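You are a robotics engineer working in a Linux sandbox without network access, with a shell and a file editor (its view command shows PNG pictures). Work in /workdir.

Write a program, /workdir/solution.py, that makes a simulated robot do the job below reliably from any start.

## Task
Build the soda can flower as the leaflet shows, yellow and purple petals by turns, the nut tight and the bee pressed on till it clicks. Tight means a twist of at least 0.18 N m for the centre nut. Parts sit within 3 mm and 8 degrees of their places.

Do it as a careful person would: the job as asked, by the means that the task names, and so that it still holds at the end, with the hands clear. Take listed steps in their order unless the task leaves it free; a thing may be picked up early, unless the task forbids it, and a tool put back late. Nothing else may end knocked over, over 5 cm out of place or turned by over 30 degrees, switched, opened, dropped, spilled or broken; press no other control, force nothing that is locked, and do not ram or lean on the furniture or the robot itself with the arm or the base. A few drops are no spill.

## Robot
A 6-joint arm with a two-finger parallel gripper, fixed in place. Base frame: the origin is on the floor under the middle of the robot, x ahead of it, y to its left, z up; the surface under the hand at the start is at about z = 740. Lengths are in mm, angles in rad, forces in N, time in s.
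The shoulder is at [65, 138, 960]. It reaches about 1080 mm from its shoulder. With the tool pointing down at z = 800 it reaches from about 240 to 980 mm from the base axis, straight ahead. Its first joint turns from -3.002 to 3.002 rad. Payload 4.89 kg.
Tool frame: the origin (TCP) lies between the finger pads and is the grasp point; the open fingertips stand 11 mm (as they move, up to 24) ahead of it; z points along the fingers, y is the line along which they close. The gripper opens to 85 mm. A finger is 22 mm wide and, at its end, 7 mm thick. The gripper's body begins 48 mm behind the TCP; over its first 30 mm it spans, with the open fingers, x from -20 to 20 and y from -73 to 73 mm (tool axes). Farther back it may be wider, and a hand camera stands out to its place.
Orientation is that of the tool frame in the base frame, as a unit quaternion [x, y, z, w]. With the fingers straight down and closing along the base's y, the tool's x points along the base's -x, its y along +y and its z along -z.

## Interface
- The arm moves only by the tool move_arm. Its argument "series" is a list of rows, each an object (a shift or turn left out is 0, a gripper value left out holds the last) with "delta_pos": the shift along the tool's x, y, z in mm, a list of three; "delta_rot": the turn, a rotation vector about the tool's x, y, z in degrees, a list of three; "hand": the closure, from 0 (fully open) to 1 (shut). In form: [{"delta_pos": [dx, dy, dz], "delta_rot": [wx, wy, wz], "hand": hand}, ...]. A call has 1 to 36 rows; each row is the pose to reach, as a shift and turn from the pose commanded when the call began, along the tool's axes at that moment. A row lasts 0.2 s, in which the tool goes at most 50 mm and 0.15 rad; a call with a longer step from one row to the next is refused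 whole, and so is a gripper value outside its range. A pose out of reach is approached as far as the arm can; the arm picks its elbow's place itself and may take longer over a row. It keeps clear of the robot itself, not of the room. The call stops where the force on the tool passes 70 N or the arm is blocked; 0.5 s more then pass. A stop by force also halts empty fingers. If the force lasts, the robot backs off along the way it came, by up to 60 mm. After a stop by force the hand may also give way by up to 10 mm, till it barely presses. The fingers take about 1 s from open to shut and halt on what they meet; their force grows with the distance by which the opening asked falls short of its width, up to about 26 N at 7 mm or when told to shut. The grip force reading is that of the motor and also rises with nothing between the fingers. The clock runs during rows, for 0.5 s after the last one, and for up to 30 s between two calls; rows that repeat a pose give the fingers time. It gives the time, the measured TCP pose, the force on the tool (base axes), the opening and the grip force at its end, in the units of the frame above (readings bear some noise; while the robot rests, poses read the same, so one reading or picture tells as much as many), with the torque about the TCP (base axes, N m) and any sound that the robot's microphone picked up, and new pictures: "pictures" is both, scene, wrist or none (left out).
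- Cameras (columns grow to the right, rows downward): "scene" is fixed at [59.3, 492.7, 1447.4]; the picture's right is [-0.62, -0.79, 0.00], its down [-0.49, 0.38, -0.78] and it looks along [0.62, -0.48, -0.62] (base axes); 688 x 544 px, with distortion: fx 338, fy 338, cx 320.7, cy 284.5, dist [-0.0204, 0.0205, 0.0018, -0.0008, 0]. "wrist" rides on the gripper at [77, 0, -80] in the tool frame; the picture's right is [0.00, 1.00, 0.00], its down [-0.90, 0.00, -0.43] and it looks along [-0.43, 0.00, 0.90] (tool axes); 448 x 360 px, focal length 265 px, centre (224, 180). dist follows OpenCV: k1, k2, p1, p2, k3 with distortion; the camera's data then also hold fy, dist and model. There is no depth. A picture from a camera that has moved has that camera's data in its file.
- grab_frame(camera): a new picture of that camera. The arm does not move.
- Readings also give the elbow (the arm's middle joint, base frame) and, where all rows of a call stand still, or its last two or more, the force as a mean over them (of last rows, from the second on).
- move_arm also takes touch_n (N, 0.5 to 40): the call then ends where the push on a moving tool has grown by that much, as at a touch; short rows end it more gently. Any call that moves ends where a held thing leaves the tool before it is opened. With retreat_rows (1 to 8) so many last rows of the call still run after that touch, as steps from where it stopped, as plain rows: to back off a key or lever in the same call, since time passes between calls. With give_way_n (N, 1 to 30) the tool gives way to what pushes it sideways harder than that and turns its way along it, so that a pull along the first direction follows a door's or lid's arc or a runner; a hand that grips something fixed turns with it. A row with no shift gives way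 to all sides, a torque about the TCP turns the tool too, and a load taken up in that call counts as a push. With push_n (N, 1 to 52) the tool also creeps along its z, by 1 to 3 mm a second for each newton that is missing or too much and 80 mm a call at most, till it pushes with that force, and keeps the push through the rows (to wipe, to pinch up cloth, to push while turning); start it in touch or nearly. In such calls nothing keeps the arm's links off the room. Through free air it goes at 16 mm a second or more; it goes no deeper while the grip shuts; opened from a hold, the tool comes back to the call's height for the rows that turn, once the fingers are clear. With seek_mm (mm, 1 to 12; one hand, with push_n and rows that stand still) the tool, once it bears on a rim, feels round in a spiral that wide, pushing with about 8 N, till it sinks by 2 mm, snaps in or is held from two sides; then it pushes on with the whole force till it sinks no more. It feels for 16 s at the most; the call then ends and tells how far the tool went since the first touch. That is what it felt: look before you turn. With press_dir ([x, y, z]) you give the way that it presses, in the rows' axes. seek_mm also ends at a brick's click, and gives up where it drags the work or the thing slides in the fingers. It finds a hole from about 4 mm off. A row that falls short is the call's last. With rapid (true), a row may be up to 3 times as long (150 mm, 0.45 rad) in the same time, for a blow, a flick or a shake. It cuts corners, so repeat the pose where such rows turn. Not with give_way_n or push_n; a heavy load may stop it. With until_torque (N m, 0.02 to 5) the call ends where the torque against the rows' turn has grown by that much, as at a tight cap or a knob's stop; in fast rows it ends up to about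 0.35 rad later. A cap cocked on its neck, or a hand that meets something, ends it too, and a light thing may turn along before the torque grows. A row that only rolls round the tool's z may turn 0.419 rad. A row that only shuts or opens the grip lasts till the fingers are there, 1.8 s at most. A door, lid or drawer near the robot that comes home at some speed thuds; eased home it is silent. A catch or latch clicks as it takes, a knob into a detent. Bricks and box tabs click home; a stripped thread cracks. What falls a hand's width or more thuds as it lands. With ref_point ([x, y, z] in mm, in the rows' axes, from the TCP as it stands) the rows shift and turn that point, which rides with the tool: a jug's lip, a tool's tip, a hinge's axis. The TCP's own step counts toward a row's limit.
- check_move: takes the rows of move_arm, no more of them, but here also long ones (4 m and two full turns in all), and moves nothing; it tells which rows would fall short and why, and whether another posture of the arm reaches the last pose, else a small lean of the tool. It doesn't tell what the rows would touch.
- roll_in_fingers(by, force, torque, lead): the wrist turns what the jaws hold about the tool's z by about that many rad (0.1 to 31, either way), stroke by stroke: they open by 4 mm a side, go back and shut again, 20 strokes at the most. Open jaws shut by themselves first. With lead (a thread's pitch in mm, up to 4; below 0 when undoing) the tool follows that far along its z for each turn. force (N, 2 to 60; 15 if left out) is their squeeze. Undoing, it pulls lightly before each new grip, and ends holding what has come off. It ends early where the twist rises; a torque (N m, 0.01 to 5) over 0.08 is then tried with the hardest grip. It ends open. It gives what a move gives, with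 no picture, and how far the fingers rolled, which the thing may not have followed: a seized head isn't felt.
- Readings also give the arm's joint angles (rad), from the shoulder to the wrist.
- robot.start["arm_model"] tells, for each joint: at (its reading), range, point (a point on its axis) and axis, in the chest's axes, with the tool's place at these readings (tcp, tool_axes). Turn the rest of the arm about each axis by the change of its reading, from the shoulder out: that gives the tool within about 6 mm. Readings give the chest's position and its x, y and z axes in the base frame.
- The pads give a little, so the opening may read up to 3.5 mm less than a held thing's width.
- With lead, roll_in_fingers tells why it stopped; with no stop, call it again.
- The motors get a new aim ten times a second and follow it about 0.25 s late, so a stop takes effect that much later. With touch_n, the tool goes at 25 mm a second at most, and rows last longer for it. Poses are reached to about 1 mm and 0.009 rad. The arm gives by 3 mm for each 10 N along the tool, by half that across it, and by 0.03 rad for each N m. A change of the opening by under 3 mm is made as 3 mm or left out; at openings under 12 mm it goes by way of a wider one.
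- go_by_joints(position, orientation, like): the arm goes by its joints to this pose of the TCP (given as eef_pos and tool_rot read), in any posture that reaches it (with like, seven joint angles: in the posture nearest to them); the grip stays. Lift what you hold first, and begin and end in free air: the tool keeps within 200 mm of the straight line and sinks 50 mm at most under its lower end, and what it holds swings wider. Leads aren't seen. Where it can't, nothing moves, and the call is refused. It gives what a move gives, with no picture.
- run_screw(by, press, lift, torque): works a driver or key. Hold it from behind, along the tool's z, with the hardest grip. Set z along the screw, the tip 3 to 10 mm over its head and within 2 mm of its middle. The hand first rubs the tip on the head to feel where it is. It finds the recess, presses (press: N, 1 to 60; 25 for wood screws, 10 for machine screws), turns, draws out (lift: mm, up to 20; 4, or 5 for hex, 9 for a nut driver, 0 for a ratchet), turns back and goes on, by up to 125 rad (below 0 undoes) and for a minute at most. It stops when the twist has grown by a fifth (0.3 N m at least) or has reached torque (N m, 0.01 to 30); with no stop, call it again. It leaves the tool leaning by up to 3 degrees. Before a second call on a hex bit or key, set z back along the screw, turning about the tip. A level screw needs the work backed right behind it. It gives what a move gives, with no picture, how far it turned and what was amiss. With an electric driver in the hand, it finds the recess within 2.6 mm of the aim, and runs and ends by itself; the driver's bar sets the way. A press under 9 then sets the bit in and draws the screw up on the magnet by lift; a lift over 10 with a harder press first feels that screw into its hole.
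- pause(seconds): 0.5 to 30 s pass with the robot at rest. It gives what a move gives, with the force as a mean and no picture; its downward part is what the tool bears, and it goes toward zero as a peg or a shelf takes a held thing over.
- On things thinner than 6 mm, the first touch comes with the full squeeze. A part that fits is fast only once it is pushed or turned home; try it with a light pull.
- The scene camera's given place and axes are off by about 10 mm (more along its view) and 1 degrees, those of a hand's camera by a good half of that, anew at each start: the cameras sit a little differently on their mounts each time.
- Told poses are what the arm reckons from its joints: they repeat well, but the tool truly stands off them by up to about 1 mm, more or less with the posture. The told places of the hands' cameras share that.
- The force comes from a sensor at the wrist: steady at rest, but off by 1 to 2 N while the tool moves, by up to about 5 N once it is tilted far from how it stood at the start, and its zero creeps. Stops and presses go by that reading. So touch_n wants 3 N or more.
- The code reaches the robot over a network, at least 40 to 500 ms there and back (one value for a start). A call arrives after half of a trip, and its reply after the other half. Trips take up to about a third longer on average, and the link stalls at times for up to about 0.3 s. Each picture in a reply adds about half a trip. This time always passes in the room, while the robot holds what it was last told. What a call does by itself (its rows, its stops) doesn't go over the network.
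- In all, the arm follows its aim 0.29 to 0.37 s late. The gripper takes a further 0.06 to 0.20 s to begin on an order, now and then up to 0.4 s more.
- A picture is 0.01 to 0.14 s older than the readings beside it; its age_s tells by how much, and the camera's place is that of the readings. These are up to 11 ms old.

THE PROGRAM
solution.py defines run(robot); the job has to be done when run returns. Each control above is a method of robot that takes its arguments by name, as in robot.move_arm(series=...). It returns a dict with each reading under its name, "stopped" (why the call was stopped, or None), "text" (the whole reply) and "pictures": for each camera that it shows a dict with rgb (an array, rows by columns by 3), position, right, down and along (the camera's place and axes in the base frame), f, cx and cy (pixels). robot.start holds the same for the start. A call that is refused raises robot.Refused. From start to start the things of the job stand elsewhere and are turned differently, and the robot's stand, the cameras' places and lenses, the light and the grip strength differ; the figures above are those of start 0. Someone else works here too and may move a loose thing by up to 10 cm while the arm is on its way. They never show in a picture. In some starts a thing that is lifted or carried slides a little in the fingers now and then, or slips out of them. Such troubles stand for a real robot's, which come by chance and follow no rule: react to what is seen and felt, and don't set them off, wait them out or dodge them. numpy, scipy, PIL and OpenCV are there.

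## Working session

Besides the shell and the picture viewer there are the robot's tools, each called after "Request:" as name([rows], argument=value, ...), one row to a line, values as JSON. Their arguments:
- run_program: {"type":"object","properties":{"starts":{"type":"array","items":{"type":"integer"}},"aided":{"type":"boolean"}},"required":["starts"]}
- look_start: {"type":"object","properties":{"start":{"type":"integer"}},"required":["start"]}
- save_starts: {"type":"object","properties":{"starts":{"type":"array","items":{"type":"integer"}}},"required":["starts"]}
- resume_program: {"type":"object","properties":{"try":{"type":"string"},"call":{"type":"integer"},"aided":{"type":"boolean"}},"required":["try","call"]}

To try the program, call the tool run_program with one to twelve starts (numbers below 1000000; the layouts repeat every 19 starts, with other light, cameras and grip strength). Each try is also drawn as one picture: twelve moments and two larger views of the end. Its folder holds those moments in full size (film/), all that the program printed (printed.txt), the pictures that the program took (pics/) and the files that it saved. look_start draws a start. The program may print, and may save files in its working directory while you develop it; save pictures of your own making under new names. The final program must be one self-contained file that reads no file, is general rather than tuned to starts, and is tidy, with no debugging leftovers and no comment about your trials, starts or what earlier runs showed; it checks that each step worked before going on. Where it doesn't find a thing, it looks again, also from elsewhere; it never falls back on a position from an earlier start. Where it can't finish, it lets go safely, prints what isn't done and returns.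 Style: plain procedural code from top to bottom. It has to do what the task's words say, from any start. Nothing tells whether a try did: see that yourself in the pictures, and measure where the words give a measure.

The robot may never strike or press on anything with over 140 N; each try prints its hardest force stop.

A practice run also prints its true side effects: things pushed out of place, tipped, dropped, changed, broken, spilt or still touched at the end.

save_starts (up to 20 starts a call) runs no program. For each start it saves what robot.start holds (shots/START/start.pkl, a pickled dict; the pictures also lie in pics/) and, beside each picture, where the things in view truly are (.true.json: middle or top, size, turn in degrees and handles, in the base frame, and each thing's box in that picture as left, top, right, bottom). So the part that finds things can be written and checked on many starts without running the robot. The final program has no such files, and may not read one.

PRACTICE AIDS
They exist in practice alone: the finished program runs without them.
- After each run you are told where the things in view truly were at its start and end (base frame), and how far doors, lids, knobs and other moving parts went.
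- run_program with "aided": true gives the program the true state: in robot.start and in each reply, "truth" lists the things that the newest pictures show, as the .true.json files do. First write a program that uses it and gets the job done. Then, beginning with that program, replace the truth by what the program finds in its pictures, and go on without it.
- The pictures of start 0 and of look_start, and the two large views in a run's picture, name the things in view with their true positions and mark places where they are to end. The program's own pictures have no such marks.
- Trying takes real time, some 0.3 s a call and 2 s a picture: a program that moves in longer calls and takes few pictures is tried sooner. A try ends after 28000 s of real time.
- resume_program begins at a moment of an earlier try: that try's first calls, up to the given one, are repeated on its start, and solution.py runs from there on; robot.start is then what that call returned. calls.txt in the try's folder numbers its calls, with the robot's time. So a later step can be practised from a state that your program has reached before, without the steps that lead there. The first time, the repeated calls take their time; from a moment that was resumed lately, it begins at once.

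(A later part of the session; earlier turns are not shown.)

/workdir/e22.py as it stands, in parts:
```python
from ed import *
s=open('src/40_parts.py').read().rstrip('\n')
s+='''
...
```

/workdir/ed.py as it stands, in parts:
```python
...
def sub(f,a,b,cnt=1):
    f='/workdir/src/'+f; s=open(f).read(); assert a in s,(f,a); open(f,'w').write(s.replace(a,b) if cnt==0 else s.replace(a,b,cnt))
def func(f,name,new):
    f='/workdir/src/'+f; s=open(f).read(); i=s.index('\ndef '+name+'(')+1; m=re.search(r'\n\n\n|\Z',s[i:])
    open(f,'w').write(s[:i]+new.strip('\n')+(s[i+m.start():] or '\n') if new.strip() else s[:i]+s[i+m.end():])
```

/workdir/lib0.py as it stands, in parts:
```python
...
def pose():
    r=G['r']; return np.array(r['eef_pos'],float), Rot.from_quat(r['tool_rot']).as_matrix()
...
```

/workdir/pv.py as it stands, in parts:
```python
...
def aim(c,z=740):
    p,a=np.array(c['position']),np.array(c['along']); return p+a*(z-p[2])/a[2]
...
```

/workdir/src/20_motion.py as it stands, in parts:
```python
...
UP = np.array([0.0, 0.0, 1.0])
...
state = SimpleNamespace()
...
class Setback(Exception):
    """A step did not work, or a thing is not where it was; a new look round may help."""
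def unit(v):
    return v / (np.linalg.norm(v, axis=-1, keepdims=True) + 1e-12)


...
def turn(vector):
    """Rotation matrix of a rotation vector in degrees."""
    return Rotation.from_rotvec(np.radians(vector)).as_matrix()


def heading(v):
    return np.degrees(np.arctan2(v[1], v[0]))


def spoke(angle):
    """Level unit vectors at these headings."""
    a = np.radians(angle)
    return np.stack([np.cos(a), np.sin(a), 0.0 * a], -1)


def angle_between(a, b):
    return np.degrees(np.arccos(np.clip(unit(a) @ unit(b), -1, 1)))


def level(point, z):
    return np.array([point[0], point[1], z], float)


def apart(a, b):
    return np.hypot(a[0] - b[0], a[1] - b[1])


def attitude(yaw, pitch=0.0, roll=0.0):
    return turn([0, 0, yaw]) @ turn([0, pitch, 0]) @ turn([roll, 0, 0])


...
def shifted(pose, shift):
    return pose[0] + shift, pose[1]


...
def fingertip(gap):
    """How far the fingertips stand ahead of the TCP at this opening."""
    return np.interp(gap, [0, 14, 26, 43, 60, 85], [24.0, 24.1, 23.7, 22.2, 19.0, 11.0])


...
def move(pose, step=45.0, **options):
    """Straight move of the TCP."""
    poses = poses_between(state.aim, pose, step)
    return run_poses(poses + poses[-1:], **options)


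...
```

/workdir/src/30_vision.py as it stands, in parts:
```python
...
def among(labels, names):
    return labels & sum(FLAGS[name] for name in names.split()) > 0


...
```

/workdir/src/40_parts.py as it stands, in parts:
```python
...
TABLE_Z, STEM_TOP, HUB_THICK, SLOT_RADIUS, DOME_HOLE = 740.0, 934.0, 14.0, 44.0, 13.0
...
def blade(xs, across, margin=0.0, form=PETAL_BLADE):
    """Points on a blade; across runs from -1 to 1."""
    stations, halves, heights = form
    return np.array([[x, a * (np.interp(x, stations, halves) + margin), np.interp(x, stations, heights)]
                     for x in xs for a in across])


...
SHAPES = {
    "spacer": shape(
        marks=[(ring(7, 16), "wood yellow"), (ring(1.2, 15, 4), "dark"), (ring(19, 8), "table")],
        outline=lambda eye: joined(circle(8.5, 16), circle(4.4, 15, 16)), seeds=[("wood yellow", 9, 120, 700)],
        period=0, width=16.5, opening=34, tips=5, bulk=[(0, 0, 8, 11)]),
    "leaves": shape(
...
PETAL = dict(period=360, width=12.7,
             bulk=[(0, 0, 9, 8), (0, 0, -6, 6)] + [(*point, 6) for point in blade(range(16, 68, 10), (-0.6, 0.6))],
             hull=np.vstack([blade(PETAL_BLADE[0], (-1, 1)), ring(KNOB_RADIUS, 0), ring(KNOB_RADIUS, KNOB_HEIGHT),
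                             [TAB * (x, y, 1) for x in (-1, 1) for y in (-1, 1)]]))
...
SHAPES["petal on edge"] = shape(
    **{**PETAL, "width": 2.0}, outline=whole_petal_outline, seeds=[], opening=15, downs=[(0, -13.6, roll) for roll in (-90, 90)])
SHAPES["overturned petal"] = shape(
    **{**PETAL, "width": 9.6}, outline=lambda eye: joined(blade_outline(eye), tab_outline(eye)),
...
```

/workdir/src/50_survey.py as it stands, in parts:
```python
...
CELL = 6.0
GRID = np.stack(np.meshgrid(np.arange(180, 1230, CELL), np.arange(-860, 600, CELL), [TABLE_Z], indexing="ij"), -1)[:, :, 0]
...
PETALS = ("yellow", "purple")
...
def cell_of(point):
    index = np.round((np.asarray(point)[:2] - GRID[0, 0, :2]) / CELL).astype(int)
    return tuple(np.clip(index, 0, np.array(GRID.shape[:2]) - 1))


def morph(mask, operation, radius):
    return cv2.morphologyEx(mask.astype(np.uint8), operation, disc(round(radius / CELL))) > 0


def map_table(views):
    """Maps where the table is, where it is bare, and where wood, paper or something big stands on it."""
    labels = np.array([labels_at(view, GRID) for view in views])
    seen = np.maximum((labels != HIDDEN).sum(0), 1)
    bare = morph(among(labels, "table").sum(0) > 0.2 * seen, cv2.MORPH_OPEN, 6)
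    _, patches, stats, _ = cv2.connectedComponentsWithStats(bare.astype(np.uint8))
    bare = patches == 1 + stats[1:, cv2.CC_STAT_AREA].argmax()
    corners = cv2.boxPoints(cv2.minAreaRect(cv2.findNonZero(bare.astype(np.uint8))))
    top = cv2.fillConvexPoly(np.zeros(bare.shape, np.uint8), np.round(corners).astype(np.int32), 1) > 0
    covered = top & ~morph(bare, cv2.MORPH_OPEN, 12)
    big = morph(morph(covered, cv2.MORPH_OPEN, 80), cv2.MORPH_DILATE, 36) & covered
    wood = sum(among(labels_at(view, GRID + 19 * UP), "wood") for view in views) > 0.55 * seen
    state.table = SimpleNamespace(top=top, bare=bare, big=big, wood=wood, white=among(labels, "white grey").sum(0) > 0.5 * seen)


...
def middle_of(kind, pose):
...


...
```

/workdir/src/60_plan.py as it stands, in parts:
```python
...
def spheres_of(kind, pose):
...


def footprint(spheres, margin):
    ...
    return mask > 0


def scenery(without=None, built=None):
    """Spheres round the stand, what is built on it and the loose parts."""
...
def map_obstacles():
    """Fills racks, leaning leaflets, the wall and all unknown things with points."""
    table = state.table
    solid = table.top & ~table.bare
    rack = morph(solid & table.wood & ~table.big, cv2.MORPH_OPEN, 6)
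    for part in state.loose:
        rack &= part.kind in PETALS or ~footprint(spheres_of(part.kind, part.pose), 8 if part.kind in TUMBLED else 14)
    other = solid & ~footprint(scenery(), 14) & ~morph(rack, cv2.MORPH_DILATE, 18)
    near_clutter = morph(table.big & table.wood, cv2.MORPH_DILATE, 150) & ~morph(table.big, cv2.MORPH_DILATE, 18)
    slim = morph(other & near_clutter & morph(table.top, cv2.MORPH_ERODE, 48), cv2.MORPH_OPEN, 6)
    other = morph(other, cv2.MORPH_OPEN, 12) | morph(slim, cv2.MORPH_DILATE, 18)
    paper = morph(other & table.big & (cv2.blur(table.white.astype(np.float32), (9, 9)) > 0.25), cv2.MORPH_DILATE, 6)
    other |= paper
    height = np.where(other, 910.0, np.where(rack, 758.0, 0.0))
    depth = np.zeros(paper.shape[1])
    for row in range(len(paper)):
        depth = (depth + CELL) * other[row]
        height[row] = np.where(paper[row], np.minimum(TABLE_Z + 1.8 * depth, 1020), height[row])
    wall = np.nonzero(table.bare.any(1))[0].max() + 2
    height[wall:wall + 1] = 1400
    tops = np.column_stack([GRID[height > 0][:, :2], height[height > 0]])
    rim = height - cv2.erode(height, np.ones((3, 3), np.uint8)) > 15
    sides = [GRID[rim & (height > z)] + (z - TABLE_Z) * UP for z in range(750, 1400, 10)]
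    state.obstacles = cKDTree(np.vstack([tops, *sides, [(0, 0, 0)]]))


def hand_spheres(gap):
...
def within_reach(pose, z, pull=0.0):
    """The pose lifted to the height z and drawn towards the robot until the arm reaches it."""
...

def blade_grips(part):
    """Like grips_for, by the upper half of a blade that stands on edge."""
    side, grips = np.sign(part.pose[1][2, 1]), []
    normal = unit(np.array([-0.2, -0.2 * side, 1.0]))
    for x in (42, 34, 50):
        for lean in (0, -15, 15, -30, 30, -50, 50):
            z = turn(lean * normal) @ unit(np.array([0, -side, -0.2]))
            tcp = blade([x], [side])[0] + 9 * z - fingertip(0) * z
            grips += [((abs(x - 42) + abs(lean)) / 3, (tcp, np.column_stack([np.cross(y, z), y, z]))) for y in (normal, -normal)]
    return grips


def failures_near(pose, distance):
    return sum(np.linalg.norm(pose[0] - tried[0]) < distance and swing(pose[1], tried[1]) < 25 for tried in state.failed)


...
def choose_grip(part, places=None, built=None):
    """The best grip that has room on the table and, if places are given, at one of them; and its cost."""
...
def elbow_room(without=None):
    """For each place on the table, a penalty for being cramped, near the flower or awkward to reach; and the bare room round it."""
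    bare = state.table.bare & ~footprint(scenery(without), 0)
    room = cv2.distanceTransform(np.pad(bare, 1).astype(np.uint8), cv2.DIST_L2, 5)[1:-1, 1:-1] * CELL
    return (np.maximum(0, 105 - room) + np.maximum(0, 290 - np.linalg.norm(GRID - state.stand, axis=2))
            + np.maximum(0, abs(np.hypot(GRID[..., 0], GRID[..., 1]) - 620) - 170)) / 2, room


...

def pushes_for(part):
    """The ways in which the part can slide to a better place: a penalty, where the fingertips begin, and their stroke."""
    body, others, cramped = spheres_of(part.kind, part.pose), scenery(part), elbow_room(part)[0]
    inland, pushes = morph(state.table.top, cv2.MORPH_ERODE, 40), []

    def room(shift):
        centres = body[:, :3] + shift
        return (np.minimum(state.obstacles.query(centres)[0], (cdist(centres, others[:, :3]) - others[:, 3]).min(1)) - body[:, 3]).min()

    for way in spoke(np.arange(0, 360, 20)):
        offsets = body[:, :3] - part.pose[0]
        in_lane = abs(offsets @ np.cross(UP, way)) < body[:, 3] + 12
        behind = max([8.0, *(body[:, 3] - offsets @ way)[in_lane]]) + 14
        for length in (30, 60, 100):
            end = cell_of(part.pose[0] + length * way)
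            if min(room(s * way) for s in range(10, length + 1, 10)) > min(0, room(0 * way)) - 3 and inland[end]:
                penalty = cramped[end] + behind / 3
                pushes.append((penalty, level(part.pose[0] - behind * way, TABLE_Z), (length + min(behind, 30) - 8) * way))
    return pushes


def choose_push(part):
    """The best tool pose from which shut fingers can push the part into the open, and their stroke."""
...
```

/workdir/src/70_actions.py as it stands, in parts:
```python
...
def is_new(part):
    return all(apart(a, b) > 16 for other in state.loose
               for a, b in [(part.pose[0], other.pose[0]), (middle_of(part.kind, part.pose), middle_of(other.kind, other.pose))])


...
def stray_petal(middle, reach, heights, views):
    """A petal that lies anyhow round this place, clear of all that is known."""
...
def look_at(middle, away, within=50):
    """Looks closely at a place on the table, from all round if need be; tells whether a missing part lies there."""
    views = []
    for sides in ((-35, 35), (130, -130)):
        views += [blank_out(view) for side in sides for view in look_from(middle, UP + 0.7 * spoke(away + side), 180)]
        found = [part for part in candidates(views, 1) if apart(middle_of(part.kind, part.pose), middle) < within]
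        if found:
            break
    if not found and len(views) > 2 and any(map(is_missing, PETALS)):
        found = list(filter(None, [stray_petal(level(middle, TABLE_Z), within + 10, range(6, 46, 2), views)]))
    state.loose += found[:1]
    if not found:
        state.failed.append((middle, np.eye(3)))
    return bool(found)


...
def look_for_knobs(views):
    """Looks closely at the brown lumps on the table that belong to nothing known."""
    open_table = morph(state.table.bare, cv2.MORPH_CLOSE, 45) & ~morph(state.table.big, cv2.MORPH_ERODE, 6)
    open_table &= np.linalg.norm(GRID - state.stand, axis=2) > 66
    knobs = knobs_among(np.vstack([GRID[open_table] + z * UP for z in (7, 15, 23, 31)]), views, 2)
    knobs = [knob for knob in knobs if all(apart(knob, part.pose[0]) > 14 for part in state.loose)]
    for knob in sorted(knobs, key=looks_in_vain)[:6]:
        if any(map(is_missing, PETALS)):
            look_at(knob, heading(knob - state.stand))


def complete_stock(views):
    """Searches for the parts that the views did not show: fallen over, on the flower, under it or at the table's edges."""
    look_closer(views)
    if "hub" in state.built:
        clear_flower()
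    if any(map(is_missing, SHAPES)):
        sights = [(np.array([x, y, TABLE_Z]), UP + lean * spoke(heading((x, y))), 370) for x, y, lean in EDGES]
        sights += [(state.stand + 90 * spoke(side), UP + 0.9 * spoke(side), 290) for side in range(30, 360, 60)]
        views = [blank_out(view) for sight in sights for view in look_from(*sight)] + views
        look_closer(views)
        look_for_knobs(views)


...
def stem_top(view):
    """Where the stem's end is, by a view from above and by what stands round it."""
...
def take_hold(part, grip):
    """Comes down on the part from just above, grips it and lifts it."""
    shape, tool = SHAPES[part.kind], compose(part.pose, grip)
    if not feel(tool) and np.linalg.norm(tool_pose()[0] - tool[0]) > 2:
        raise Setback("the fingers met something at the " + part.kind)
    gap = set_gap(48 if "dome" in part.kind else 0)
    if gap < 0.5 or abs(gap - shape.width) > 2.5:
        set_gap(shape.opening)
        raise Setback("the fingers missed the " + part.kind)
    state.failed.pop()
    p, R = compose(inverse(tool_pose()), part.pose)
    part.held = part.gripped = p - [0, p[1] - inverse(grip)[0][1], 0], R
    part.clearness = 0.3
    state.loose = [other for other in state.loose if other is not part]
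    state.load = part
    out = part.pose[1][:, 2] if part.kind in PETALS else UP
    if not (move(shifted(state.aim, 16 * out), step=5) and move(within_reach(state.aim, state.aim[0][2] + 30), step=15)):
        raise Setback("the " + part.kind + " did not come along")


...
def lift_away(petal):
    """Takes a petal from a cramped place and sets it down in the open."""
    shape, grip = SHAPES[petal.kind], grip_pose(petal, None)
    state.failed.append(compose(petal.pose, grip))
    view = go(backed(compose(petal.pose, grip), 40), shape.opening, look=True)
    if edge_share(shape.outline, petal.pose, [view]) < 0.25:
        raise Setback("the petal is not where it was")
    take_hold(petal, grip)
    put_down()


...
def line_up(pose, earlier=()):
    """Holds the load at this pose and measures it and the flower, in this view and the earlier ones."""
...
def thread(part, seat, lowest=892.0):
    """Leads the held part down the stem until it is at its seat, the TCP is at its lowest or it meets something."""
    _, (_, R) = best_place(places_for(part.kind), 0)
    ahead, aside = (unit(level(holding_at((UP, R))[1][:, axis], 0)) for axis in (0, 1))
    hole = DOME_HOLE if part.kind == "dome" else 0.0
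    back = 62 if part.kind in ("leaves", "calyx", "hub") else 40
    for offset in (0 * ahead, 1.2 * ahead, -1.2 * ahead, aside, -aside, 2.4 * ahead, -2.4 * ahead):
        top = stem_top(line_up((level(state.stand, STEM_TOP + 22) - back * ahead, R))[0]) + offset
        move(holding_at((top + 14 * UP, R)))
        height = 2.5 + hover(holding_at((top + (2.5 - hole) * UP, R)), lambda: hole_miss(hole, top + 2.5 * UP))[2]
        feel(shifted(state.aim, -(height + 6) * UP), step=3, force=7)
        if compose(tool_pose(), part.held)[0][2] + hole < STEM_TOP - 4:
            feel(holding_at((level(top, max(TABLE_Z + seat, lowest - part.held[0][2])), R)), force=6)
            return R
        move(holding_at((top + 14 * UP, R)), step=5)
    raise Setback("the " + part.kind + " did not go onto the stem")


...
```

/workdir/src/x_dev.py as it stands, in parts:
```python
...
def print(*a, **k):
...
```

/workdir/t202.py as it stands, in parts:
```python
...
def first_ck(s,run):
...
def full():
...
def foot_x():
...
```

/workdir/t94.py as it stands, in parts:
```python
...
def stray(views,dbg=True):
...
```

View /workdir/v/a.png

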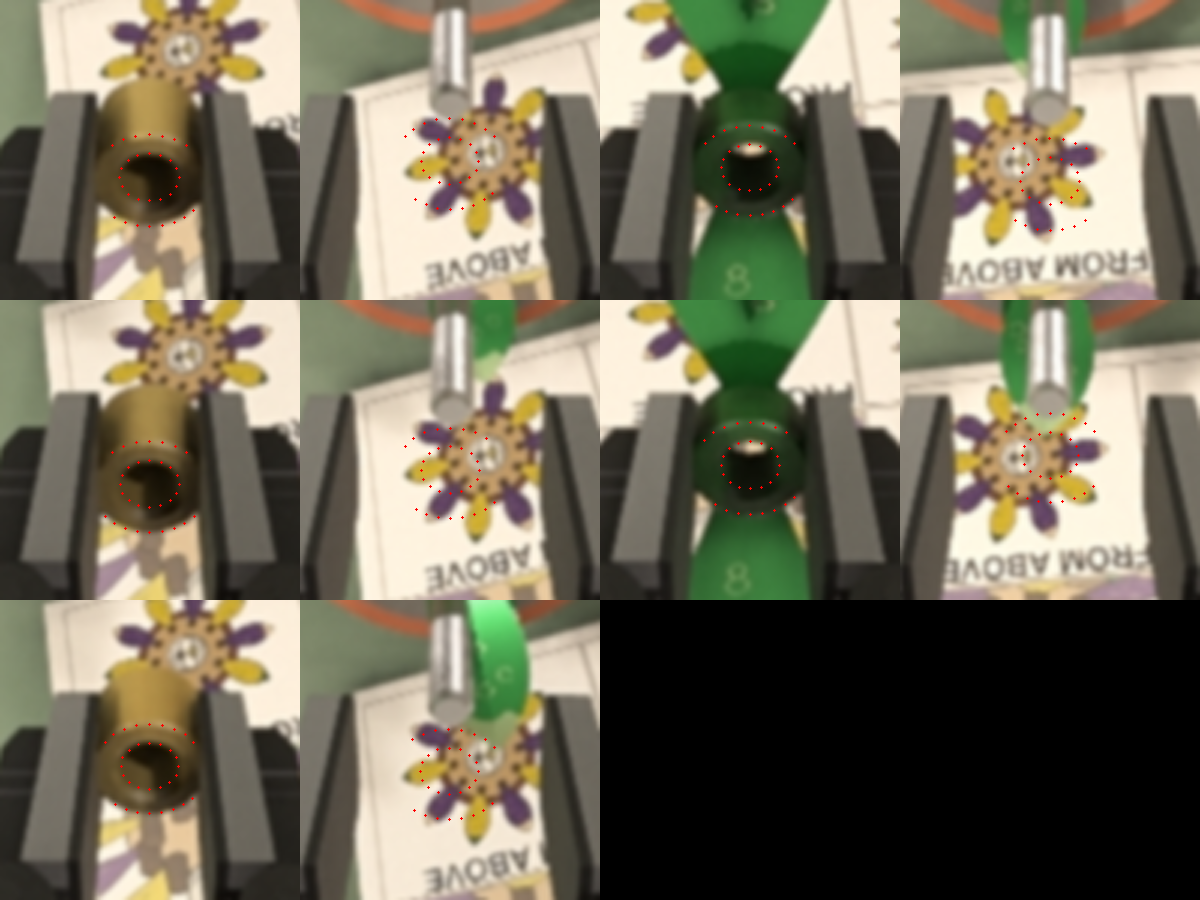

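```bash
cd /workdir; cat > t207.py <<'E'
import glob,re,numpy as np
def nums(s): return [np.array(list(map(float,g.split()))) for g in re.findall(r'\(([-\d. ]+)\)',s)]
tot=0
for f in sorted(glob.glob('runs/06[289]_start*/log.txt')):
    kind=None; L=open(f).read().split('\n'); rec=None; out=[]
    for l in L:
        if l.startswith(' pick'): kind=l.split()[1]; rec=dict(kind=kind,b=None,a=[],ev=[]); out.append(rec)
        if rec is None: continue
        if l.startswith('  held before') and rec['b'] is None: rec['b']=nums(l)[0]
        if l.startswith('  held after'): rec['a'].append((nums(l)[0],l.split()[-1]))
        if 'etback' in l: rec['ev'].append(l[:70])
    for r in out:
        if r['kind'] in ('spacer','leaves','calyx','hub','dome','nut','bee') and r['b'] is not None:
            tot+=1; d=[(a-r['b']).round(1).tolist() for a,_ in r['a']]
            if max(x[2] for x in d)>1.5 or len(d)>1: print(f[5:16],r['kind'],d[:4],[c for _,c in r['a']][:4],r['ev'][:1])
print(tot)
E
python3 t207.py
```

```text
062_start57 nut [[0.8, 0.0, 0.3], [0.8, 0.0, 0.3], [0.8, 0.0, 0.3], [0.8, 0.0, 0.3]] ['0.61', '0.61', '0.61', '0.61'] []
062_start58 bee [[-1.1, 0.0, -0.2], [-1.1, 0.0, -0.2], [-1.1, 0.0, -0.2], [-1.1, 0.0, -0.2]] ['0.57', '0.57', '0.57', '0.57'] []
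062_start59 hub [[0.0, -0.0, 6.8]] ['0.93'] []
062_start60 spacer [[-0.9, 0.0, 2.5], [-0.9, 0.0, 2.5], [-0.9, 0.0, 2.5]] ['0.69', '0.69', '0.69'] []
062_start60 nut [[0.6, 0.0, 0.2], [0.6, 0.0, 0.2]] ['0.71', '0.74'] []
062_start66 spacer [[-1.8, 0.0, 2.3]] ['0.97'] []
062_start66 nut [[-0.2, 0.0, 0.1], [-0.1, 0.0, 0.0]] ['0.73', '0.76'] []
062_start66 bee [[-1.7, 0.1, 2.3]] ['0.75'] []
062_start67 bee [[0.5, 0.0, 0.1], [0.2, 0.1, 0.0]] ['0.52', '0.55'] []
068_start76 spacer [[-0.3, 0.0, 2.5], [-0.3, 0.1, 2.5], [1.2, 0.0, 0.3]] ['0.67', '0.68', '0.70'] []
068_start79 leaves [[0.0, 0.2, 0.1], [0.0, 0.2, 0.1], [-0.1, 0.2, 0.1]] ['0.76', '0.76', '0.79'] []
068_start83 spacer [[-0.5, 0.0, 2.5], [-0.5, 0.0, 2.5], [-0.5, 0.0, 2.5]] ['0.60', '0.60', '0.60'] []
068_start87 bee [[0.5, 0.0, 0.1], [0.1, -0.0, 0.0]] ['0.48', '0.65'] []
069_start90 dome [[-0.2, 0.1, 0.6], [-0.2, 0.1, 0.6], [-0.2, 0.1, 0.6]] ['0.79', '0.79', '0.79'] []
069_start96 nut [[0.1, 0.0, 0.1], [0.1, 0.0, 0.1]] ['0.90', '0.90'] ['PRINT Setback: no yellow is in sight']
334
```

```bash
cd /workdir; for d in runs/062_start* runs/068_start* runs/069_start*; do echo -n "$(basename $d): "; grep -E "^STEP|PRINT Setback" $d/log.txt | awk '{if($1=="STEP")printf "%s ",substr($3,1,2); else printf "! "}' | sed 's/.*hu /hu /'; echo; done; ls -d src_bak_*; for b in h k; do diff <(sed -n '/^def screw_nut/,/^def press_bee/p' src_bak_$b/70_actions.py) <(sed -n '/^def screw_nut/,/^def press_bee/p' src/70_actions.py) | head -30; done
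```

```text
062_start57: hu ye ye ! ye ye ye ! ye ye pu pu pu pu pu pu ! pu do nu be ye ! ! ! ! ! ! ! ! 
062_start58: hu ye ye ye ye ye pu pu ! pu pu pu pu pu ! pu do nu be 
062_start59: hu ye ye ye ! ye ye ye ye ! ye ! ye ! ye ! 
062_start60: hu ye ye ye ye ye pu pu pu pu pu do nu be 
062_start62: hu ye ye ye ye ye pu pu pu pu pu do nu be 
062_start64: hu ye ye ye ye ye pu pu pu pu pu do nu ye ! ye ! ye ! ye ! 
062_start66: hu ye ye ye ye ye pu pu pu pu pu do nu be 
062_start67: hu ye ye ye ye ye pu pu pu pu pu do nu be 
062_start68: hu ye ! ! ye ye ye ye ye pu pu pu pu ! ye ! ye ! ye ! ye ! ye ! ye ! ye ! 
062_start71: hu ye ye ye ye ye pu pu pu ye ! ye ye ! ye ye pu pu pu do nu be 
062_start74: hu ye ye ye ye ye pu ye ! ! ! ! ! ! ! 
062_start75: hu ye ye ye ye ye pu pu pu pu pu do nu be 
068_start76: hu ye ye ye ye ye ! ye pu pu pu pu ye ! ! ! ! ! ! 
068_start77: hu ye ye ye ye ye pu ye ! ! ! ! ! 
068_start78: hu ye ye ye ye ye pu pu pu pu pu do nu ye ! ! ! ! ! ! 
068_start79: hu ye ye ye ye ye pu pu pu pu ye ! ! ! ! ! 
068_start80: hu ye ye ye ye ye pu pu pu pu pu do nu be 
068_start81: hu ye ye ye ye ye pu pu ! pu pu pu pu do nu be 
068_start82: hu ye ye ye ye ye pu pu pu pu pu do nu pu ! pu be 
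068_start83: hu ye ye ye ye ye pu pu pu pu pu do nu be 
068_start84: hu ye ye ye ye ye pu pu pu pu pu do nu be 
068_start85: hu ye ye ye ! ye ye ye pu pu pu pu pu do nu be 
068_start86: hu ye ! ! ! ! ye ye ye ye ye pu pu pu pu ye ! ! 
068_start87: hu ye ye ye ye ye pu pu pu pu pu do nu be 
069_start88: hu ye ye ye ye ye pu pu pu pu pu do nu be 
069_start89: hu ye ye ye ye ye pu pu pu pu pu do nu be 
069_start90: hu ye ye ye ye ye pu pu pu pu pu do nu be 
069_start91: hu ye ye ye ye ye pu pu ye ! ! ye ye ye pu ! pu pu ! ! ! ! ! ! ! ! ! 
069_start92: hu ye ye ye ! ye ye ye pu pu pu pu pu do nu ! nu be 
069_start93: hu ye ye ye ye ye pu pu pu pu pu do nu be 
069_start94: hu ye ye ye ye ye pu pu pu pu pu ! ! ! ! ! pu do nu be 
069_start95: hu ye ye ye ye ye pu pu pu pu pu pu do nu be 
069_start96: hu ye ye ye ye ye pu pu pu pu pu do nu ye ! ye pu be 
069_start97: hu ye ye ye ye ye pu pu pu pu pu do nu be 
069_start98: hu ye ye ye ye ye pu pu pu pu pu do nu be pu ! 
069_start99: hu ye ye ye ye ye pu pu pu pu pu do nu be 
src_bak_a
src_bak_b
src_bak_c
src_bak_d
src_bak_e
src_bak_f
src_bak_g
src_bak_h
src_bak_i
src_bak_j
src_bak_k
src_bak_l
src_bak_m
17c17
<     if not (tight and (is_seated("nut", [take_view(state.reply)]) or is_seated("nut", find_flower()))):
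---
>     if not (tight and (seated_pose("nut", [take_view(state.reply)]) or seated_pose("nut", find_flower()))):
17c17
<     if not (tight and (is_seated("nut", [take_view(state.reply)]) or is_seated("nut", find_flower()))):
---
>     if not (tight and (seated_pose("nut", [take_view(state.reply)]) or seated_pose("nut", find_flower()))):
```

```bash
cd /workdir; grep -A32 "^STEP nut" runs/069_start96/log.txt | cut -c1-210 | tail -3; awk '/^STEP nut/{f=1} f{print; n++} n>110{exit}' runs/069_start96/log.txt | grep -E "^    #|roll|PRINT|count|petals" | cut -c1-260 | tail -32
```

```text
  held after  (-0.3 0.0 30.2)(12.1 0.3 0.1) 0.90 0.90
  track True (757.5 24.0 878.3)(47.2 0.0 0.0) 
   fit93 share 0.91 (755.8 24.2 740.0)(0.0 -0.0 -0.0) moved (-1.7 0.2 -0.0) (-0.0 -0.0 0.0)
    #636 1324s move  (763.9 10.9 983.9) (120 -6 0) F (0.4 0.3 -0.1) g 85.3 PIC 
    #637 1332s move  (770.5 22.2 984.3) (-150 -5 -3) F (0.5 0.2 -0.2) g 85.3  
    #638 1334s move  (770.9 23.5 984.4) (180 -6 0) F (0.3 0.5 -0.5) g 85.3 PIC 
    #639 1338s move  (760.1 38.0 984.0) (-100 -6 -0) F (0.2 0.1 -0.4) g 85.3 PIC 
    #640 1342s move  (743.3 23.9 984.8) (0 -6 -0) F (0.7 -0.1 -0.7) g 85.3 PIC 
PRINT Setback: no yellow is in sight
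    #641 1345s move  (739.2 23.9 1014.3) (0 -6 0) F (0.8 -0.1 -0.6) g 85.3  
    #642 1346s move  (739.2 23.4 1060.4) (0 -0 -0) F (0.4 -0.2 -0.9) g 85.3  
    #643 1349s move  (467.6 279.5 1035.5) (-0 12 0) F (0.3 0.8 0.0) g 85.3 PIC 
    #644 1351s move  (469.0 80.0 1035.3) (0 12 0) F (0.1 1.1 -0.3) g 85.3 PIC 
    #645 1353s move  (469.4 -120.7 1035.6) (0 12 0) F (0.2 1.0 0.3) g 85.3 PIC 
    #646 1355s move  (468.6 -320.7 1035.9) (-0 12 -0) F (0.4 0.8 -0.2) g 85.3 PIC 
    #647 1357s move  (469.0 -519.7 1035.8) (-0 12 -0) F (0.2 0.8 -0.3) g 85.3 PIC 
    #648 1359s move  (629.0 -519.2 1035.7) (0 12 -0) F (-0.2 0.1 0.1) g 85.3 PIC 
    #649 1361s move  (628.4 -319.6 1035.5) (0 12 0) F (0.2 -0.3 -0.2) g 85.3 PIC 
    #650 1363s move  (628.8 -119.5 1036.1) (0 12 0) F (0.3 0.2 0.1) g 85.3 PIC 
    #651 1365s move  (629.2 79.9 1036.5) (-0 12 -0) F (0.6 0.3 0.4) g 85.3 PIC 
    #652 1367s move  (629.8 280.4 1035.8) (-0 12 -0) F (0.2 0.3 0.1) g 85.3 PIC 
    #653 1368s move  (772.1 279.5 1053.6) (-0 -3 0) F (0.3 0.3 -0.3) g 85.3 PIC 
    #654 1370s move  (781.6 79.3 1053.8) (-0 -3 0) F (0.5 0.2 -0.3) g 85.3 PIC 
    #655 1372s move  (782.3 -120.3 1054.4) (0 -3 -0) F (0.6 0.2 -1.0) g 85.3 PIC 
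    #656 1374s move  (771.5 -320.1 1053.9) (0 -3 -0) F (0.4 0.4 -0.5) g 85.3 PIC 
    #657 1376s move  (747.9 -520.0 1061.4) (0 -8 -0) F (0.5 0.3 -0.7) g 85.3 PIC 
    #658 1380s move  (747.3 33.4 984.5) (-40 -6 -0) F (0.4 0.1 -0.8) g 85.3 PIC 
    #659 1384s move  (750.6 11.0 984.8) (60 -6 0) F (0.5 0.4 -0.2) g 85.3 PIC 
    #660 1387s move  (764.4 11.9 984.3) (120 -6 0) F (0.7 0.1 -0.2) g 85.3 PIC 
    #661 1395s move  (770.9 22.8 984.6) (-150 -4 -3) F (0.2 0.4 0.0) g 85.3  
    #662 1397s move  (771.6 23.8 984.9) (-180 -6 -0) F (0.2 0.3 -0.2) g 85.3 PIC 
    #663 1400s move  (760.1 37.8 984.6) (-100 -6 0) F (0.2 0.2 -0.5) g 85.3 PIC 
    #664 1404s move  (742.7 24.3 984.7) (0 -6 -0) F (0.7 0.3 -0.3) g 85.3 PIC 
    #665 1418s move  (752.2 185.8 860.9) (-120 -18 0) F (-0.6 -0.1 -0.5) g 85.3 PIC 
    #666 1421s move  (709.5 155.7 825.0) (-60 -18 0) F (0.6 -0.7 -1.1) g 85.3 PIC 
```

```bash
cd /workdir; cat ed.py; cat > e30.py <<'E'
from ed import *
P,A,S,F='src/60_plan.py','src/70_actions.py','src/50_survey.py','src/40_parts.py'
func(P,'blade_grips','''def blade_grips(part):
    """Like grips_for, by the faces of a blade, from its edges or its tip. Fingers that are not square to it turn it as they shut."""
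    grips = []
    for x, side in [(x, side) for x in (42, 34, 50) for side in (-1, 1)] + [(66, 0)]:
        normal = unit(np.array([-0.2 * abs(side), -0.2 * side, 1.0]))
        inward = unit(np.array([abs(side) - 1, -side, -0.2 * abs(side)]))
        for lean in (0, -15, 15, -30, 30, -50, 50):
            square = turn(lean * normal) @ np.column_stack([np.cross(normal, inward), normal, inward])
            for roll, twist in [(roll, twist) for roll in (0, -20, 20, -35, 35) for twist in (0, -15, 15)]:
                R = square @ turn([roll, 0, 0]) @ turn([0, 0, twist])
                tcp = blade([x], [side])[0] + (9 - fingertip(0)) * R[:, 2]
                penalty = (abs(x - 42) + abs(lean)) / 3 + (abs(roll) + abs(twist)) / 2
                grips += [(penalty, (tcp, R @ attitude(yaw))) for yaw in (0, 180) if part.pose[1][2] @ R[:, 2] < -0.45]
    return grips
''')
func(P,'pushes_for','''def pushes_for(part):
    """The ways in which the part can slide to a better place: a penalty, where the fingertips begin, and their stroke."""
    body, others, cramped = spheres_of(part.kind, part.pose), scenery(part), elbow_room(part)[0]
    inland, pushes = depth_in(state.table.top), []

    def room(shift):
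        centres = body[:, :3] + shift
        return (np.minimum(state.obstacles.query(centres)[0], (cdist(centres, others[:, :3]) - others[:, 3]).min(1)) - body[:, 3]).min()

    for way in spoke(np.arange(0, 360, 15)):
        for length in (30, 60, 100):
            end = cell_of(part.pose[0] + length * way)
            free = min(room(s * way) for s in range(10, length + 1, 10)) > min(0, room(0 * way)) - 3
            if free and inland[end] > min(100, inland[cell_of(part.pose[0])] + length / 2):
                for off_middle in (0, 18) if SHAPES[part.kind].bulk is PETAL["bulk"] else (0,):
                    spot = part.pose[0] + off_middle * part.pose[1][:, 0]
                    in_lane = abs((body[:, :3] - spot) @ np.cross(UP, way)) < body[:, 3] + 12
                    behind = max([8.0, *(body[:, 3] - (body[:, :3] - spot) @ way)[in_lane]]) + 14
                    pushes.append((cramped[end] + behind / 3 + off_middle, level(spot - behind * way, TABLE_Z),
                                   (length + min(behind, 30) - 8) * way))
    return pushes
''')
sub(P,'''    bare = state.table.bare & ~footprint(scenery(without), 0)
    room = cv2.distanceTransform(np.pad(bare, 1).astype(np.uint8), cv2.DIST_L2, 5)[1:-1, 1:-1] * CELL
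''','''    room = depth_in(state.table.bare & ~footprint(scenery(without), 0))
''')
sub(S,'''def map_table(views):''','''def depth_in(mask):
    """How far each place lies inside the mask."""
    return cv2.distanceTransform(np.pad(mask, 1).astype(np.uint8), cv2.DIST_L2, 5)[1:-1, 1:-1] * CELL


def map_table(views):''')
sub(S,'''    state.table = SimpleNamespace(top=top, bare=bare, big=big, wood=wood, white=among(labels, "white grey").sum(0) > 0.5 * seen)
''','''    white = among(labels, "white grey").sum(0) > 0.5 * seen
    state.table = SimpleNamespace(top=top, bare=bare, big=big, wood=wood, white=white, clutter=np.zeros_like(top))
''')
sub(P,'''    """Fills racks, leaning leaflets, the wall and all unknown things with points."""''',
'''    """Fills racks, leaning leaflets, the wall and all unknown things with points; gives the places in and next to the unknown things."""''')
sub(P,'''    other = morph(other, cv2.MORPH_OPEN, 12) | morph(slim, cv2.MORPH_DILATE, 18)
''','''    other = morph(other, cv2.MORPH_OPEN, 12) | morph(slim, cv2.MORPH_DILATE, 18)
    other &= morph(other & (depth_in(table.top) > 42), cv2.MORPH_DILATE, 60)
''')
sub(P,'''    state.obstacles = cKDTree(np.vstack([tops, *sides, [(0, 0, 0)]]))
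''','''    state.obstacles = cKDTree(np.vstack([tops, *sides, [(0, 0, 0)]]))
    return morph(morph(other & ~paper & near_crate, cv2.MORPH_OPEN, 12), cv2.MORPH_DILATE, 24)
''')
sub(P,'''    near_clutter = morph(table.big & table.wood, cv2.MORPH_DILATE, 150) & ~morph(table.big, cv2.MORPH_DILATE, 18)
    slim = morph(other & near_clutter & morph(table.top, cv2.MORPH_ERODE, 48), cv2.MORPH_OPEN, 6)
''','''    near_crate = morph(table.big & table.wood, cv2.MORPH_DILATE, 150)
    slim = morph(other & near_crate & ~morph(table.big, cv2.MORPH_DILATE, 18) & (depth_in(table.top) > 48), cv2.MORPH_OPEN, 6)
''')
sub(A,'''    complete_stock(views)
    map_obstacles()
''','''    complete_stock(views)
    state.table.clutter = map_obstacles()
''')
sub(A,'''    return all(apart(a, b) > 16 for other in state.loose
               for a, b in [(part.pose[0], other.pose[0]), (middle_of(part.kind, part.pose), middle_of(other.kind, other.pose))])
''','''    """Whether the part is none of those that are known, and nothing in the clutter."""
    middle = middle_of(part.kind, part.pose)
    return not state.table.clutter[cell_of(middle)] and all(
        min(apart(part.pose[0], other.pose[0]), apart(middle, middle_of(other.kind, other.pose))) > 16 for other in state.loose)
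''')
sub(A,'''        found = list(filter(None, [stray_petal(level(middle, TABLE_Z), within + 10, range(6, 46, 2), views)]))
''','''        stray = stray_petal(level(middle, TABLE_Z), within + 10, range(6, 46, 2), views)
        found = [stray] if stray and not state.table.clutter[cell_of(stray.pose[0])] else []
''')
sub(A,'''    open_table &= np.linalg.norm(GRID - state.stand, axis=2) > 66
''','''    open_table &= ~state.table.clutter & (np.linalg.norm(GRID - state.stand, axis=2) > 66)
''')
sub(A,'''    out = part.pose[1][:, 2] if part.kind in PETALS else UP
    if not (move(shifted(state.aim, 16 * out), step=5) and move(within_reach(state.aim, state.aim[0][2] + 30), step=15)):
''','''    away = -tool[1][:, 2] if part.kind == "petal on edge" else UP
    out = part.pose[1][:, 2] if part.kind in PETALS else away
    if not (move(shifted(state.aim, 16 * out), step=5) and move(within_reach(shifted(state.aim, 30 * away), 0), step=15)):
''')
sub(A,'''    """Takes a petal from a cramped place and sets it down in the open."""
''','''    """Takes a petal from a cramped place, by its blade if its knob cannot be had, and sets it down in the open."""
    if not choose_grip(petal)[0]:
        petal.kind = "petal on edge"
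''')
sub(A,'''        top = stem_top(line_up((level(state.stand, STEM_TOP + 22) - back * ahead, R))[0]) + offset
''','''        top = stem_top(line_up((level(state.stand, STEM_TOP + 22) - back * ahead, R))[0]) + offset
        if part.held[0][2] - part.gripped[0][2] > 3.5:
            raise Setback("the " + part.kind + " has slid in the fingers")
''')
sub(F,'''    **{**PETAL, "width": 2.0}, outline=whole_petal_outline, seeds=[], opening=15, downs=[(0, -13.6, roll) for roll in (-90, 90)])
''','''    **{**PETAL, "width": 2.0}, outline=whole_petal_outline, seeds=[], opening=21,
    downs=[(penalty, pitch, roll) for penalty, pitch in ((0, -13.6), (60, -50)) for roll in (-90, 90)] + [(90, -50, 0)])
''')
E
python3 e30.py && awk 'length>138{print FILENAME": "FNR}' src/[0-9]*.py
```

```text
import re
def sub(f,a,b,cnt=1):
    f='/workdir/src/'+f; s=open(f).read(); assert a in s,(f,a); open(f,'w').write(s.replace(a,b) if cnt==0 else s.replace(a,b,cnt))
def func(f,name,new):
    f='/workdir/src/'+f; s=open(f).read(); i=s.index('\ndef '+name+'(')+1; m=re.search(r'\n\n\n|\Z',s[i:])
    open(f,'w').write(s[:i]+new.strip('\n')+(s[i+m.start():] or '\n') if new.strip() else s[:i]+s[i+m.end():])Traceback (most recent call last):
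  File "/workdir/e30.py", line 3, in <module>
    func(P,'blade_grips','''def blade_grips(part):
    ~~~~^^^^^^^^^^^^^^^^^^^^^^^^^^^^^^^^^^^^^^^^^^
        """Like grips_for, by the faces of a blade, from its edges or its tip. Fingers that are not square to it turn it as they shut."""
        ^^^^^^^^^^^^^^^^^^^^^^^^^^^^^^^^^^^^^^^^^^^^^^^^^^^^^^^^^^^^^^^^^^^^^^^^^^^^^^^^^^^^^^^^^^^^^^^^^^^^^^^^^^^^^^^^^^^^^^^^^^^^^^^^^
    ...<11 lines>...
        return grips
        ^^^^^^^^^^^^
    ''')
    ^^^^
  File "/workdir/ed.py", line 5, in func
    f='/workdir/src/'+f; s=open(f).read(); i=s.index('\ndef '+name+'(')+1; m=re.search(r'\n\n\n|\Z',s[i:])
                           ~~~~^^^
FileNotFoundError: [Errno 2] No such file or directory: '/workdir/src/src/60_plan.py'
```

```bash
cd /workdir; sed -i "s#'src/60_plan.py','src/70_actions.py','src/50_survey.py','src/40_parts.py'#'60_plan.py','70_actions.py','50_survey.py','40_parts.py'#" e30.py; python3 e30.py && awk 'length>138{print FILENAME": "FNR}' src/[0-9]*.py
cat > t208.py <<'E'
from t202 import *
import time
def side_pose(knob,yaw,roll):
    R=attitude(yaw,-13.6,roll); return np.array([knob[0],knob[1],746.3]),R
def describe(tool): return (round(angle_between(-UP,tool[1][:,2])),round(heading(-tool[1][:,2])))
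L={1:(96,'069'),4:(99,'069'),15:(91,'069'),12:(88,'069'),10:(86,'068'),8:(84,'068'),5:(81,'068'),17:(93,'069')}
for lay in map(int,sys.argv[1:]):
    first_ck(*L[lay]); full(); fx=foot_x(); st=state.stand.copy(); print('layout',lay,'lane',round(fx-st[0]))
    for dy in (-70,-35,0,35,70):
        row=[]
        for yaw in (180,140,220,95,265):
          for roll in (90,-90):
            pose=side_pose((fx-(4 if yaw==180 else 14),st[1]+dy),yaw,roll); part=SimpleNamespace(kind='petal on its side',pose=pose,stray=False)
            body=spheres_of(part.kind,pose)
            if (np.linalg.norm(body[:,:2]-st[:2],axis=1)<58).any(): row.append('   .'); continue
            state.loose=[part]; t=time.time()
            g,c=choose_grip(part)
            if g: row.append('K%3d'%c); continue
            part.kind='petal on edge'; g,c=choose_grip(part)
            if g: row.append('B%3d'%c); continue
            p=choose_push(part); row.append(('P%3d'%heading(p[1])) if p else 'XXXX')
        print('%4d'%dy,*row,'%.1fs'%(time.time()-t),flush=True)
E
(timeout 500 python3 t208.py 1 15 12 8 > o1.txt &) ; timeout 500 python3 t208.py 4 10 5 17 > o2.txt; sleep 5; cat o1.txt o2.txt
```

```text
layout 1 lane 138
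 -70 B 38 B 13 B 29 B 19 B 15 B  6 B 53 B 12 B 13 B 13 0.1s
 -35 B 49 B 23 B 56 B 32 B 36 B 20 P-75 B 48 B 13 B 13 0.1s
   0 B 41 B 25 B 56 B 53 P 90 B 23 P 90 B 55 B 13 B 61 0.7s
  35 B 28 B 49 B 33 B 54 P-90 B 36 P-75 B 38 B 23 P 90 13.7s
  70 B 15 P-90 B 10 B 32 B 49 B 67 P-75 B 26 P-75 P-75 20.4s
layout 15 lane 114
 -70 P 75 B 15 B 40    . B 21 B 18 P-59 B 25 B 18 B 21 0.2s
 -35    . B 23 P 90    . P-120 B 25 P 90 P 90 B 18 B 18 0.2s
   0    .    . B 60    .    . B 49 XXXX B 55 B 13 B 56 1.3s
  35 B 50    . B 56 XXXX    . XXXX P-90 B 38 P 75 P 90 16.4s
  70 B 12 P-75 B 21 B 35    . P-90 P-90 B 27 P-90 P-90 15.4s
layout 12 lane 76
 -70    . B 23    .    . B 21 B 17 P-30    . B 18 B 18 0.2s
 -35    .    .    .    .    . B 26 XXXX    . B 13 B 22 0.3s
   0    .    .    .    .    .    .    .    .    .    . 0.3s
  35    .    . B 27    .    .    . B 65 B 36    . XXXX 12.2s
  70 B 12    . B 25 B 20    .    . B 66 B 26    . P-75 11.3s
layout 8 lane 106
 -70 P  0 B 10    .    . B 21 B 16 P-59 B 35 B 13 B  9 0.1s
 -35    . B 21    .    . P-120 B 21 P 59 P 59 B 13 B 13 0.1s
   0    .    . XXXX    .    . XXXX P-90 B 51 B 13 P 75 22.8s
layout 4 lane 93
 -70 P  0 B 12    .    . B 21 B 18 P 90    . B 13 B 41 0.8s
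 -35    .    .    .    . P 44 B 27 P 59 P 59 B 13 B 57 0.9s
   0    .    . XXXX    .    . XXXX B 65 B 53 B 26 B 70 1.0s
  35    .    . B 30 P-30    .    . B 68 B 36 XXXX XXXX 20.0s
  70 B 16 P  0 B 13 B 21    .    . B 60 B 26    . P 29 17.3s
layout 10 lane 82
 -70    . B 26    .    . B 21 B 18 P 90    . B 18 B 29 1.0s
 -35    .    .    .    .    . B 29 XXXX    . B 37 B 37 1.1s
   0    .    . XXXX    .    . XXXX B 65 B 63 B 64 B 37 0.5s
  35    .    . B 31    .    .    . B 37 B 36    . XXXX 3.7s
  70 B 30    . B 21 B 25    .    . B 29 B 19    . P-90 3.3s
layout 5 lane 101
 -70 P  0 B 10    .    . B 21 B 18 P 90 B 55 B 13 B 36 0.5s
 -35    . B 35    .    . XXXX B 29 P 90 P 90 B 13 B 68 0.7s
   0    .    . XXXX    .    . XXXX B 68 P-59 B 27 B 74 0.7s
  35 P-30    . B 31 XXXX    .    . B 72 B 33 P 75 P 90 14.8s
  70 B 12 P  0 B 20 B 20    .    . B 69 B 26 P-90 P-90 13.7s
layout 17 lane 133
 -70 P105 B 15 B 34 B 20 B 21 B  8 B 71 B 20 B 18 B 24 0.3s
 -35 P 75 B 28 P 90 B 27 B 44 B 22 P 90 P 90 B 18 B 49 0.6s
   0 B 46 B 43 B 36 P 90 P 75 B 30 P 90 B 52 B 22 B 66 0.6s
  35 B 29 P-75 B 30 P-90 P-90 B 60 B 58 B 26 B 34 P-90 16.1s
```

```bash
cd /workdir; cat src/x_exp16.py; sed -n 1,91p src/x_dev.py | cut -c1-220; cat build.sh
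```

```text
_pf, _do = places_for, do_step
def places_for(kind):
    out = _pf(kind)
    if kind == 'leaves':
        k = int(abs(state.stand[0]) // 20) + 3 * len(state.built)
        off = (12, -14, 22, -9, 35, -24, 7)[k % 7]
        out = [(n, (p, attitude(off) @ R)) for n, (p, R) in out]
    return out
def do_step(name, kind):
    if len(state.built) >= 4: raise Stuck('enough; axis %.1f' % state.axis)
    _do(name, kind)


# ---- development wrapper
import pickle as _pk, time as _tm, os as _os, copy as _cp, traceback as _tb
_L = SimpleNamespace(n=0, fit=0, f=None, truth={})
def _log(*a):
    if _L.f is None: _L.f = open('log.txt', 'w')
    print(*a, file=_L.f, flush=True)
def _r(v, d=1): return '(' + ' '.join(('%.' + str(d) + 'f') % x for x in np.ravel(v)) + ')'
def _ypr(R): return Rotation.from_matrix(R).as_euler('ZYX', degrees=True)
def _ps(pose): return _r(pose[0]) + _r(_ypr(pose[1]))
class _Robot:
    def __init__(s, r): s.r = r; s.start = r.start; s.Refused = r.Refused
    def __getattr__(s, name):
        def call(**k):
            rep = getattr(s.r, name)(**k); _L.n += 1
            heard = [l for l in rep['text'].split('\n') if l.startswith('heard')]
            st = (rep['stopped'] or '')[:110]
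            if st.startswith('the force on the tool changed'): st = 'TOUCH'
            R = Rotation.from_quat(rep['tool_rot']).as_matrix() @ TOOL_DOWN
            _log('    #%d %.0fs' % (_L.n, rep['time_s']), name[:4], 'T' if 'touch_n' in k else '', _r(rep['eef_pos']), _r(_ypr(R), 0), 'F', _r(rep['wrist_force']), 'g', rep['finger_gap'], 'PIC' if rep.get('pictures') els
            if rep.get('pictures'):
                q = dict(rep); q['pictures'] = {'wrist': dict(rep['pictures']['wrist'])}
                q['pictures']['wrist']['rgb'] = cv2.imencode('.png', q['pictures']['wrist']['rgb'])[1]
                q['mount'], q['tint'] = state.mount, state.tint
                _pk.dump(q, open('r%03d.pkl' % _L.n, 'wb'))
            _L.last = rep
            return rep
        return call
def _wrap(name, before=None, after=None):
    f = globals()[name]
    def g(*a, **k):
        if before: before(*a, **k)
        out = f(*a, **k)
        if after: after(out, *a, **k)
        return out
    globals()[name] = g
def _tv(out, reply): out.n = _L.n if reply is _L.last else -1; out.truth = reply.get('truth', [])
_wrap('take_view', after=_tv)
def _near(views, p):
    T = [t for v in views for t in getattr(v, 'truth', [])]
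    if not T: return ''
    t = min(T, key=lambda t: np.linalg.norm(np.array(t['centre']) - p))
    return 'truth %s %s yaw %s tilt %s' % (t['name'][:8], _r(t['centre']), t.get('yaw'), t.get('tilt')) if np.linalg.norm(np.array(t['centre']) - p) < 60 else ''
def _fp(out, outline, guess, views, *a, **k):
    _L.last_fit = out
    if out[0] >= getattr(_L, 'best', 0): _L.best, _L.best_fit = out[0], out
    if getattr(_L, 'quiet', 0): return
    _pk.dump([(v.n, project(v, visible_outline(outline, out[1], v)[0])) for v in views], open('f%03d_%d.pkl' % (_L.n, _L.fit), 'wb')); _L.fit += 1
    _log('   fit%d' % (_L.fit - 1), 'share %.2f' % out[0], _ps(out[1]), 'moved', _r(out[1][0] - guess[0]), _r(Rotation.from_matrix(out[1][1] @ guess[1].T).as_rotvec(degrees=True)))
_wrap('fit_pose', after=_fp)
def _q(d):
    def f(*a, **k): _L.quiet = getattr(_L, 'quiet', 0) + d
    return f
for _n in ('find_parts', 'calibrate', 'track_hub', 'check_hold', 'tab_offset'): _wrap(_n, _q(1), _q(-1))
_wrap('calibrate', after=lambda out, *a: _log('  calib', len(out[0]), round(out[1], 2), _r(state.mount, 2)))
_wrap('take_stock', after=lambda out, *a: _log('  stock', *['%s%s%.2f' % (p.kind[:3], _r(p.pose[0], 0), p.score) for p in state.loose]))
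_wrap('recheck', after=lambda out, part, views: _log('  recheck %.2f' % part.score, _near(views, middle_of(part.kind, part.pose))))
_wrap('check_hold', lambda part, v: setattr(_L, 'best', 0) or part.clearness == 0.3 and _log('  held before', _ps((part.gripped[0], TOOL_DOWN @ part.gripped[1]))), lambda out, part, v: _log('  held after ', _ps((part.hel
_wrap('measure_part', after=lambda out, kind, pose, views: kind in TUMBLED and not getattr(_L, 'quiet', 0) and _log('  measure', kind, '%.2f' % out[0], _ps(out[1])))
_wrap('look_closer', after=lambda out, v: _log('  closer', *['%s%s%.2f' % (p.kind, _ps(p.pose), p.score) for p in state.loose if p.kind in TUMBLED], 'missing', list(filter(is_missing, SHAPES))))
_wrap('resting_place', after=lambda out, part: _log('  resting', out and _ps(out)))
_wrap('count_petals', after=lambda out, v: _log('  slots', ''.join(state.built[i][0][0] if i in state.built else '.' for i in range(10))))
_wrap('stem_top', after=lambda out, v: _log('  stem', _r(out - state.stand)))
_wrap('track_flower', after=lambda out, views: _log('  track', out, _ps(hub_pose()) if 'hub' in state.built else _r(state.stand), _near(views, level(state.stand, 890 if 'hub' in state.built else 837))))
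_wrap('tab_offset', lambda *a: setattr(_L, 'best', 0), lambda out, *a: _log('  tab', _r(out, 2), '%.2f' % _L.best_fit[0], _ps(_L.best_fit[1])))
_wrap('touch_stem', after=lambda out, *a: _log('  touched %.2f' % out, 'predicted %.2f' % (STEM_TOP - (state.aim[1] @ (state.load.held[0] + state.load.held[1] @ TAB_END))[2])))
_wrap('seated_pose', _q(1), lambda out, name, v: (_q(-1)(), _log('  seated', name, out and _ps(out), 'axis %.1f' % state.axis)))
_wrap('choose_straddle', after=lambda out, c: _log('  straddle', _ps(c), out and _ps((out[0], out[1] @ TOOL_DOWN))))
_wrap('has_shifted', _q(1), lambda out, *a: (_q(-1)(), _log('  shifted', out)))
_wrap('stray_petal', _q(1), lambda out, *a: (_q(-1)(), _log('  stray', out and out.kind + _ps(out.pose) + '%.2f' % out.score)))
_wrap('edge_share', _q(1), _q(-1))
def _cb(*a): _q(1)(); _L.best = 0
def _ca(out, seat, v): _q(-1)(); _log('  crooked', out, '%.2f dz %.1f swing %.1f' % (_L.best_fit[0], _L.best_fit[1][0][2] - seat[0][2], swing(_L.best_fit[1][1], seat[1])))
_wrap('is_crooked', _cb, _ca)
_wrap('look_at', after=lambda out, m, *a: _log('  look_at', _r(m), out and state.loose[-1].kind + _ps(state.loose[-1].pose) + '%.2f' % state.loose[-1].score))
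def _ck():
    _pk.dump({k: v for k, v in vars(state).items() if k not in ('robot', 'reply')}, open('ck%03d.pkl' % _L.n, 'wb'))
_wrap('do_step', lambda name, kind: (_log('STEP', name, kind, '#%d' % _L.n), _ck()))
_wrap('shift_part', lambda part: (_log('SHIFT', part.kind, _ps(part.pose), '#%d' % _L.n), _ck()))
_wrap('pick_up', lambda part, *a: _log(' pick', part.kind, _ps(part.pose)))
for _n in ('look_closer', 'put_down', 'push_out', 'lift_away', 'clear_flower', 'look_for_knobs', 'look_afresh', 'tidy_up', 'find_flower', 'thread', 'set_petal', 'let_go'): _wrap(_n, lambda *a, _n=_n, **k: _log(' ' + _n))
_print = print
def print(*a, **k):
    _print(*a, **k)
    if 'file' not in k: _log('PRINT', *a)
_run = run
def run(robot):
    try: _run(_Robot(robot))
    except Exception: _log(_tb.format_exc()); _print(_tb.format_exc()[-600:])
    _print('calls', _L.n, 'time', _L.last['time_s'])
#!/bin/bash
cd /workdir; cat src/[0-9]*.py > solution.py; [ "$1" = dev ] && cat src/x_dev.py >> solution.py; python3 -c "import ast;ast.parse(open('solution.py').read())"; wc -l solution.py
```

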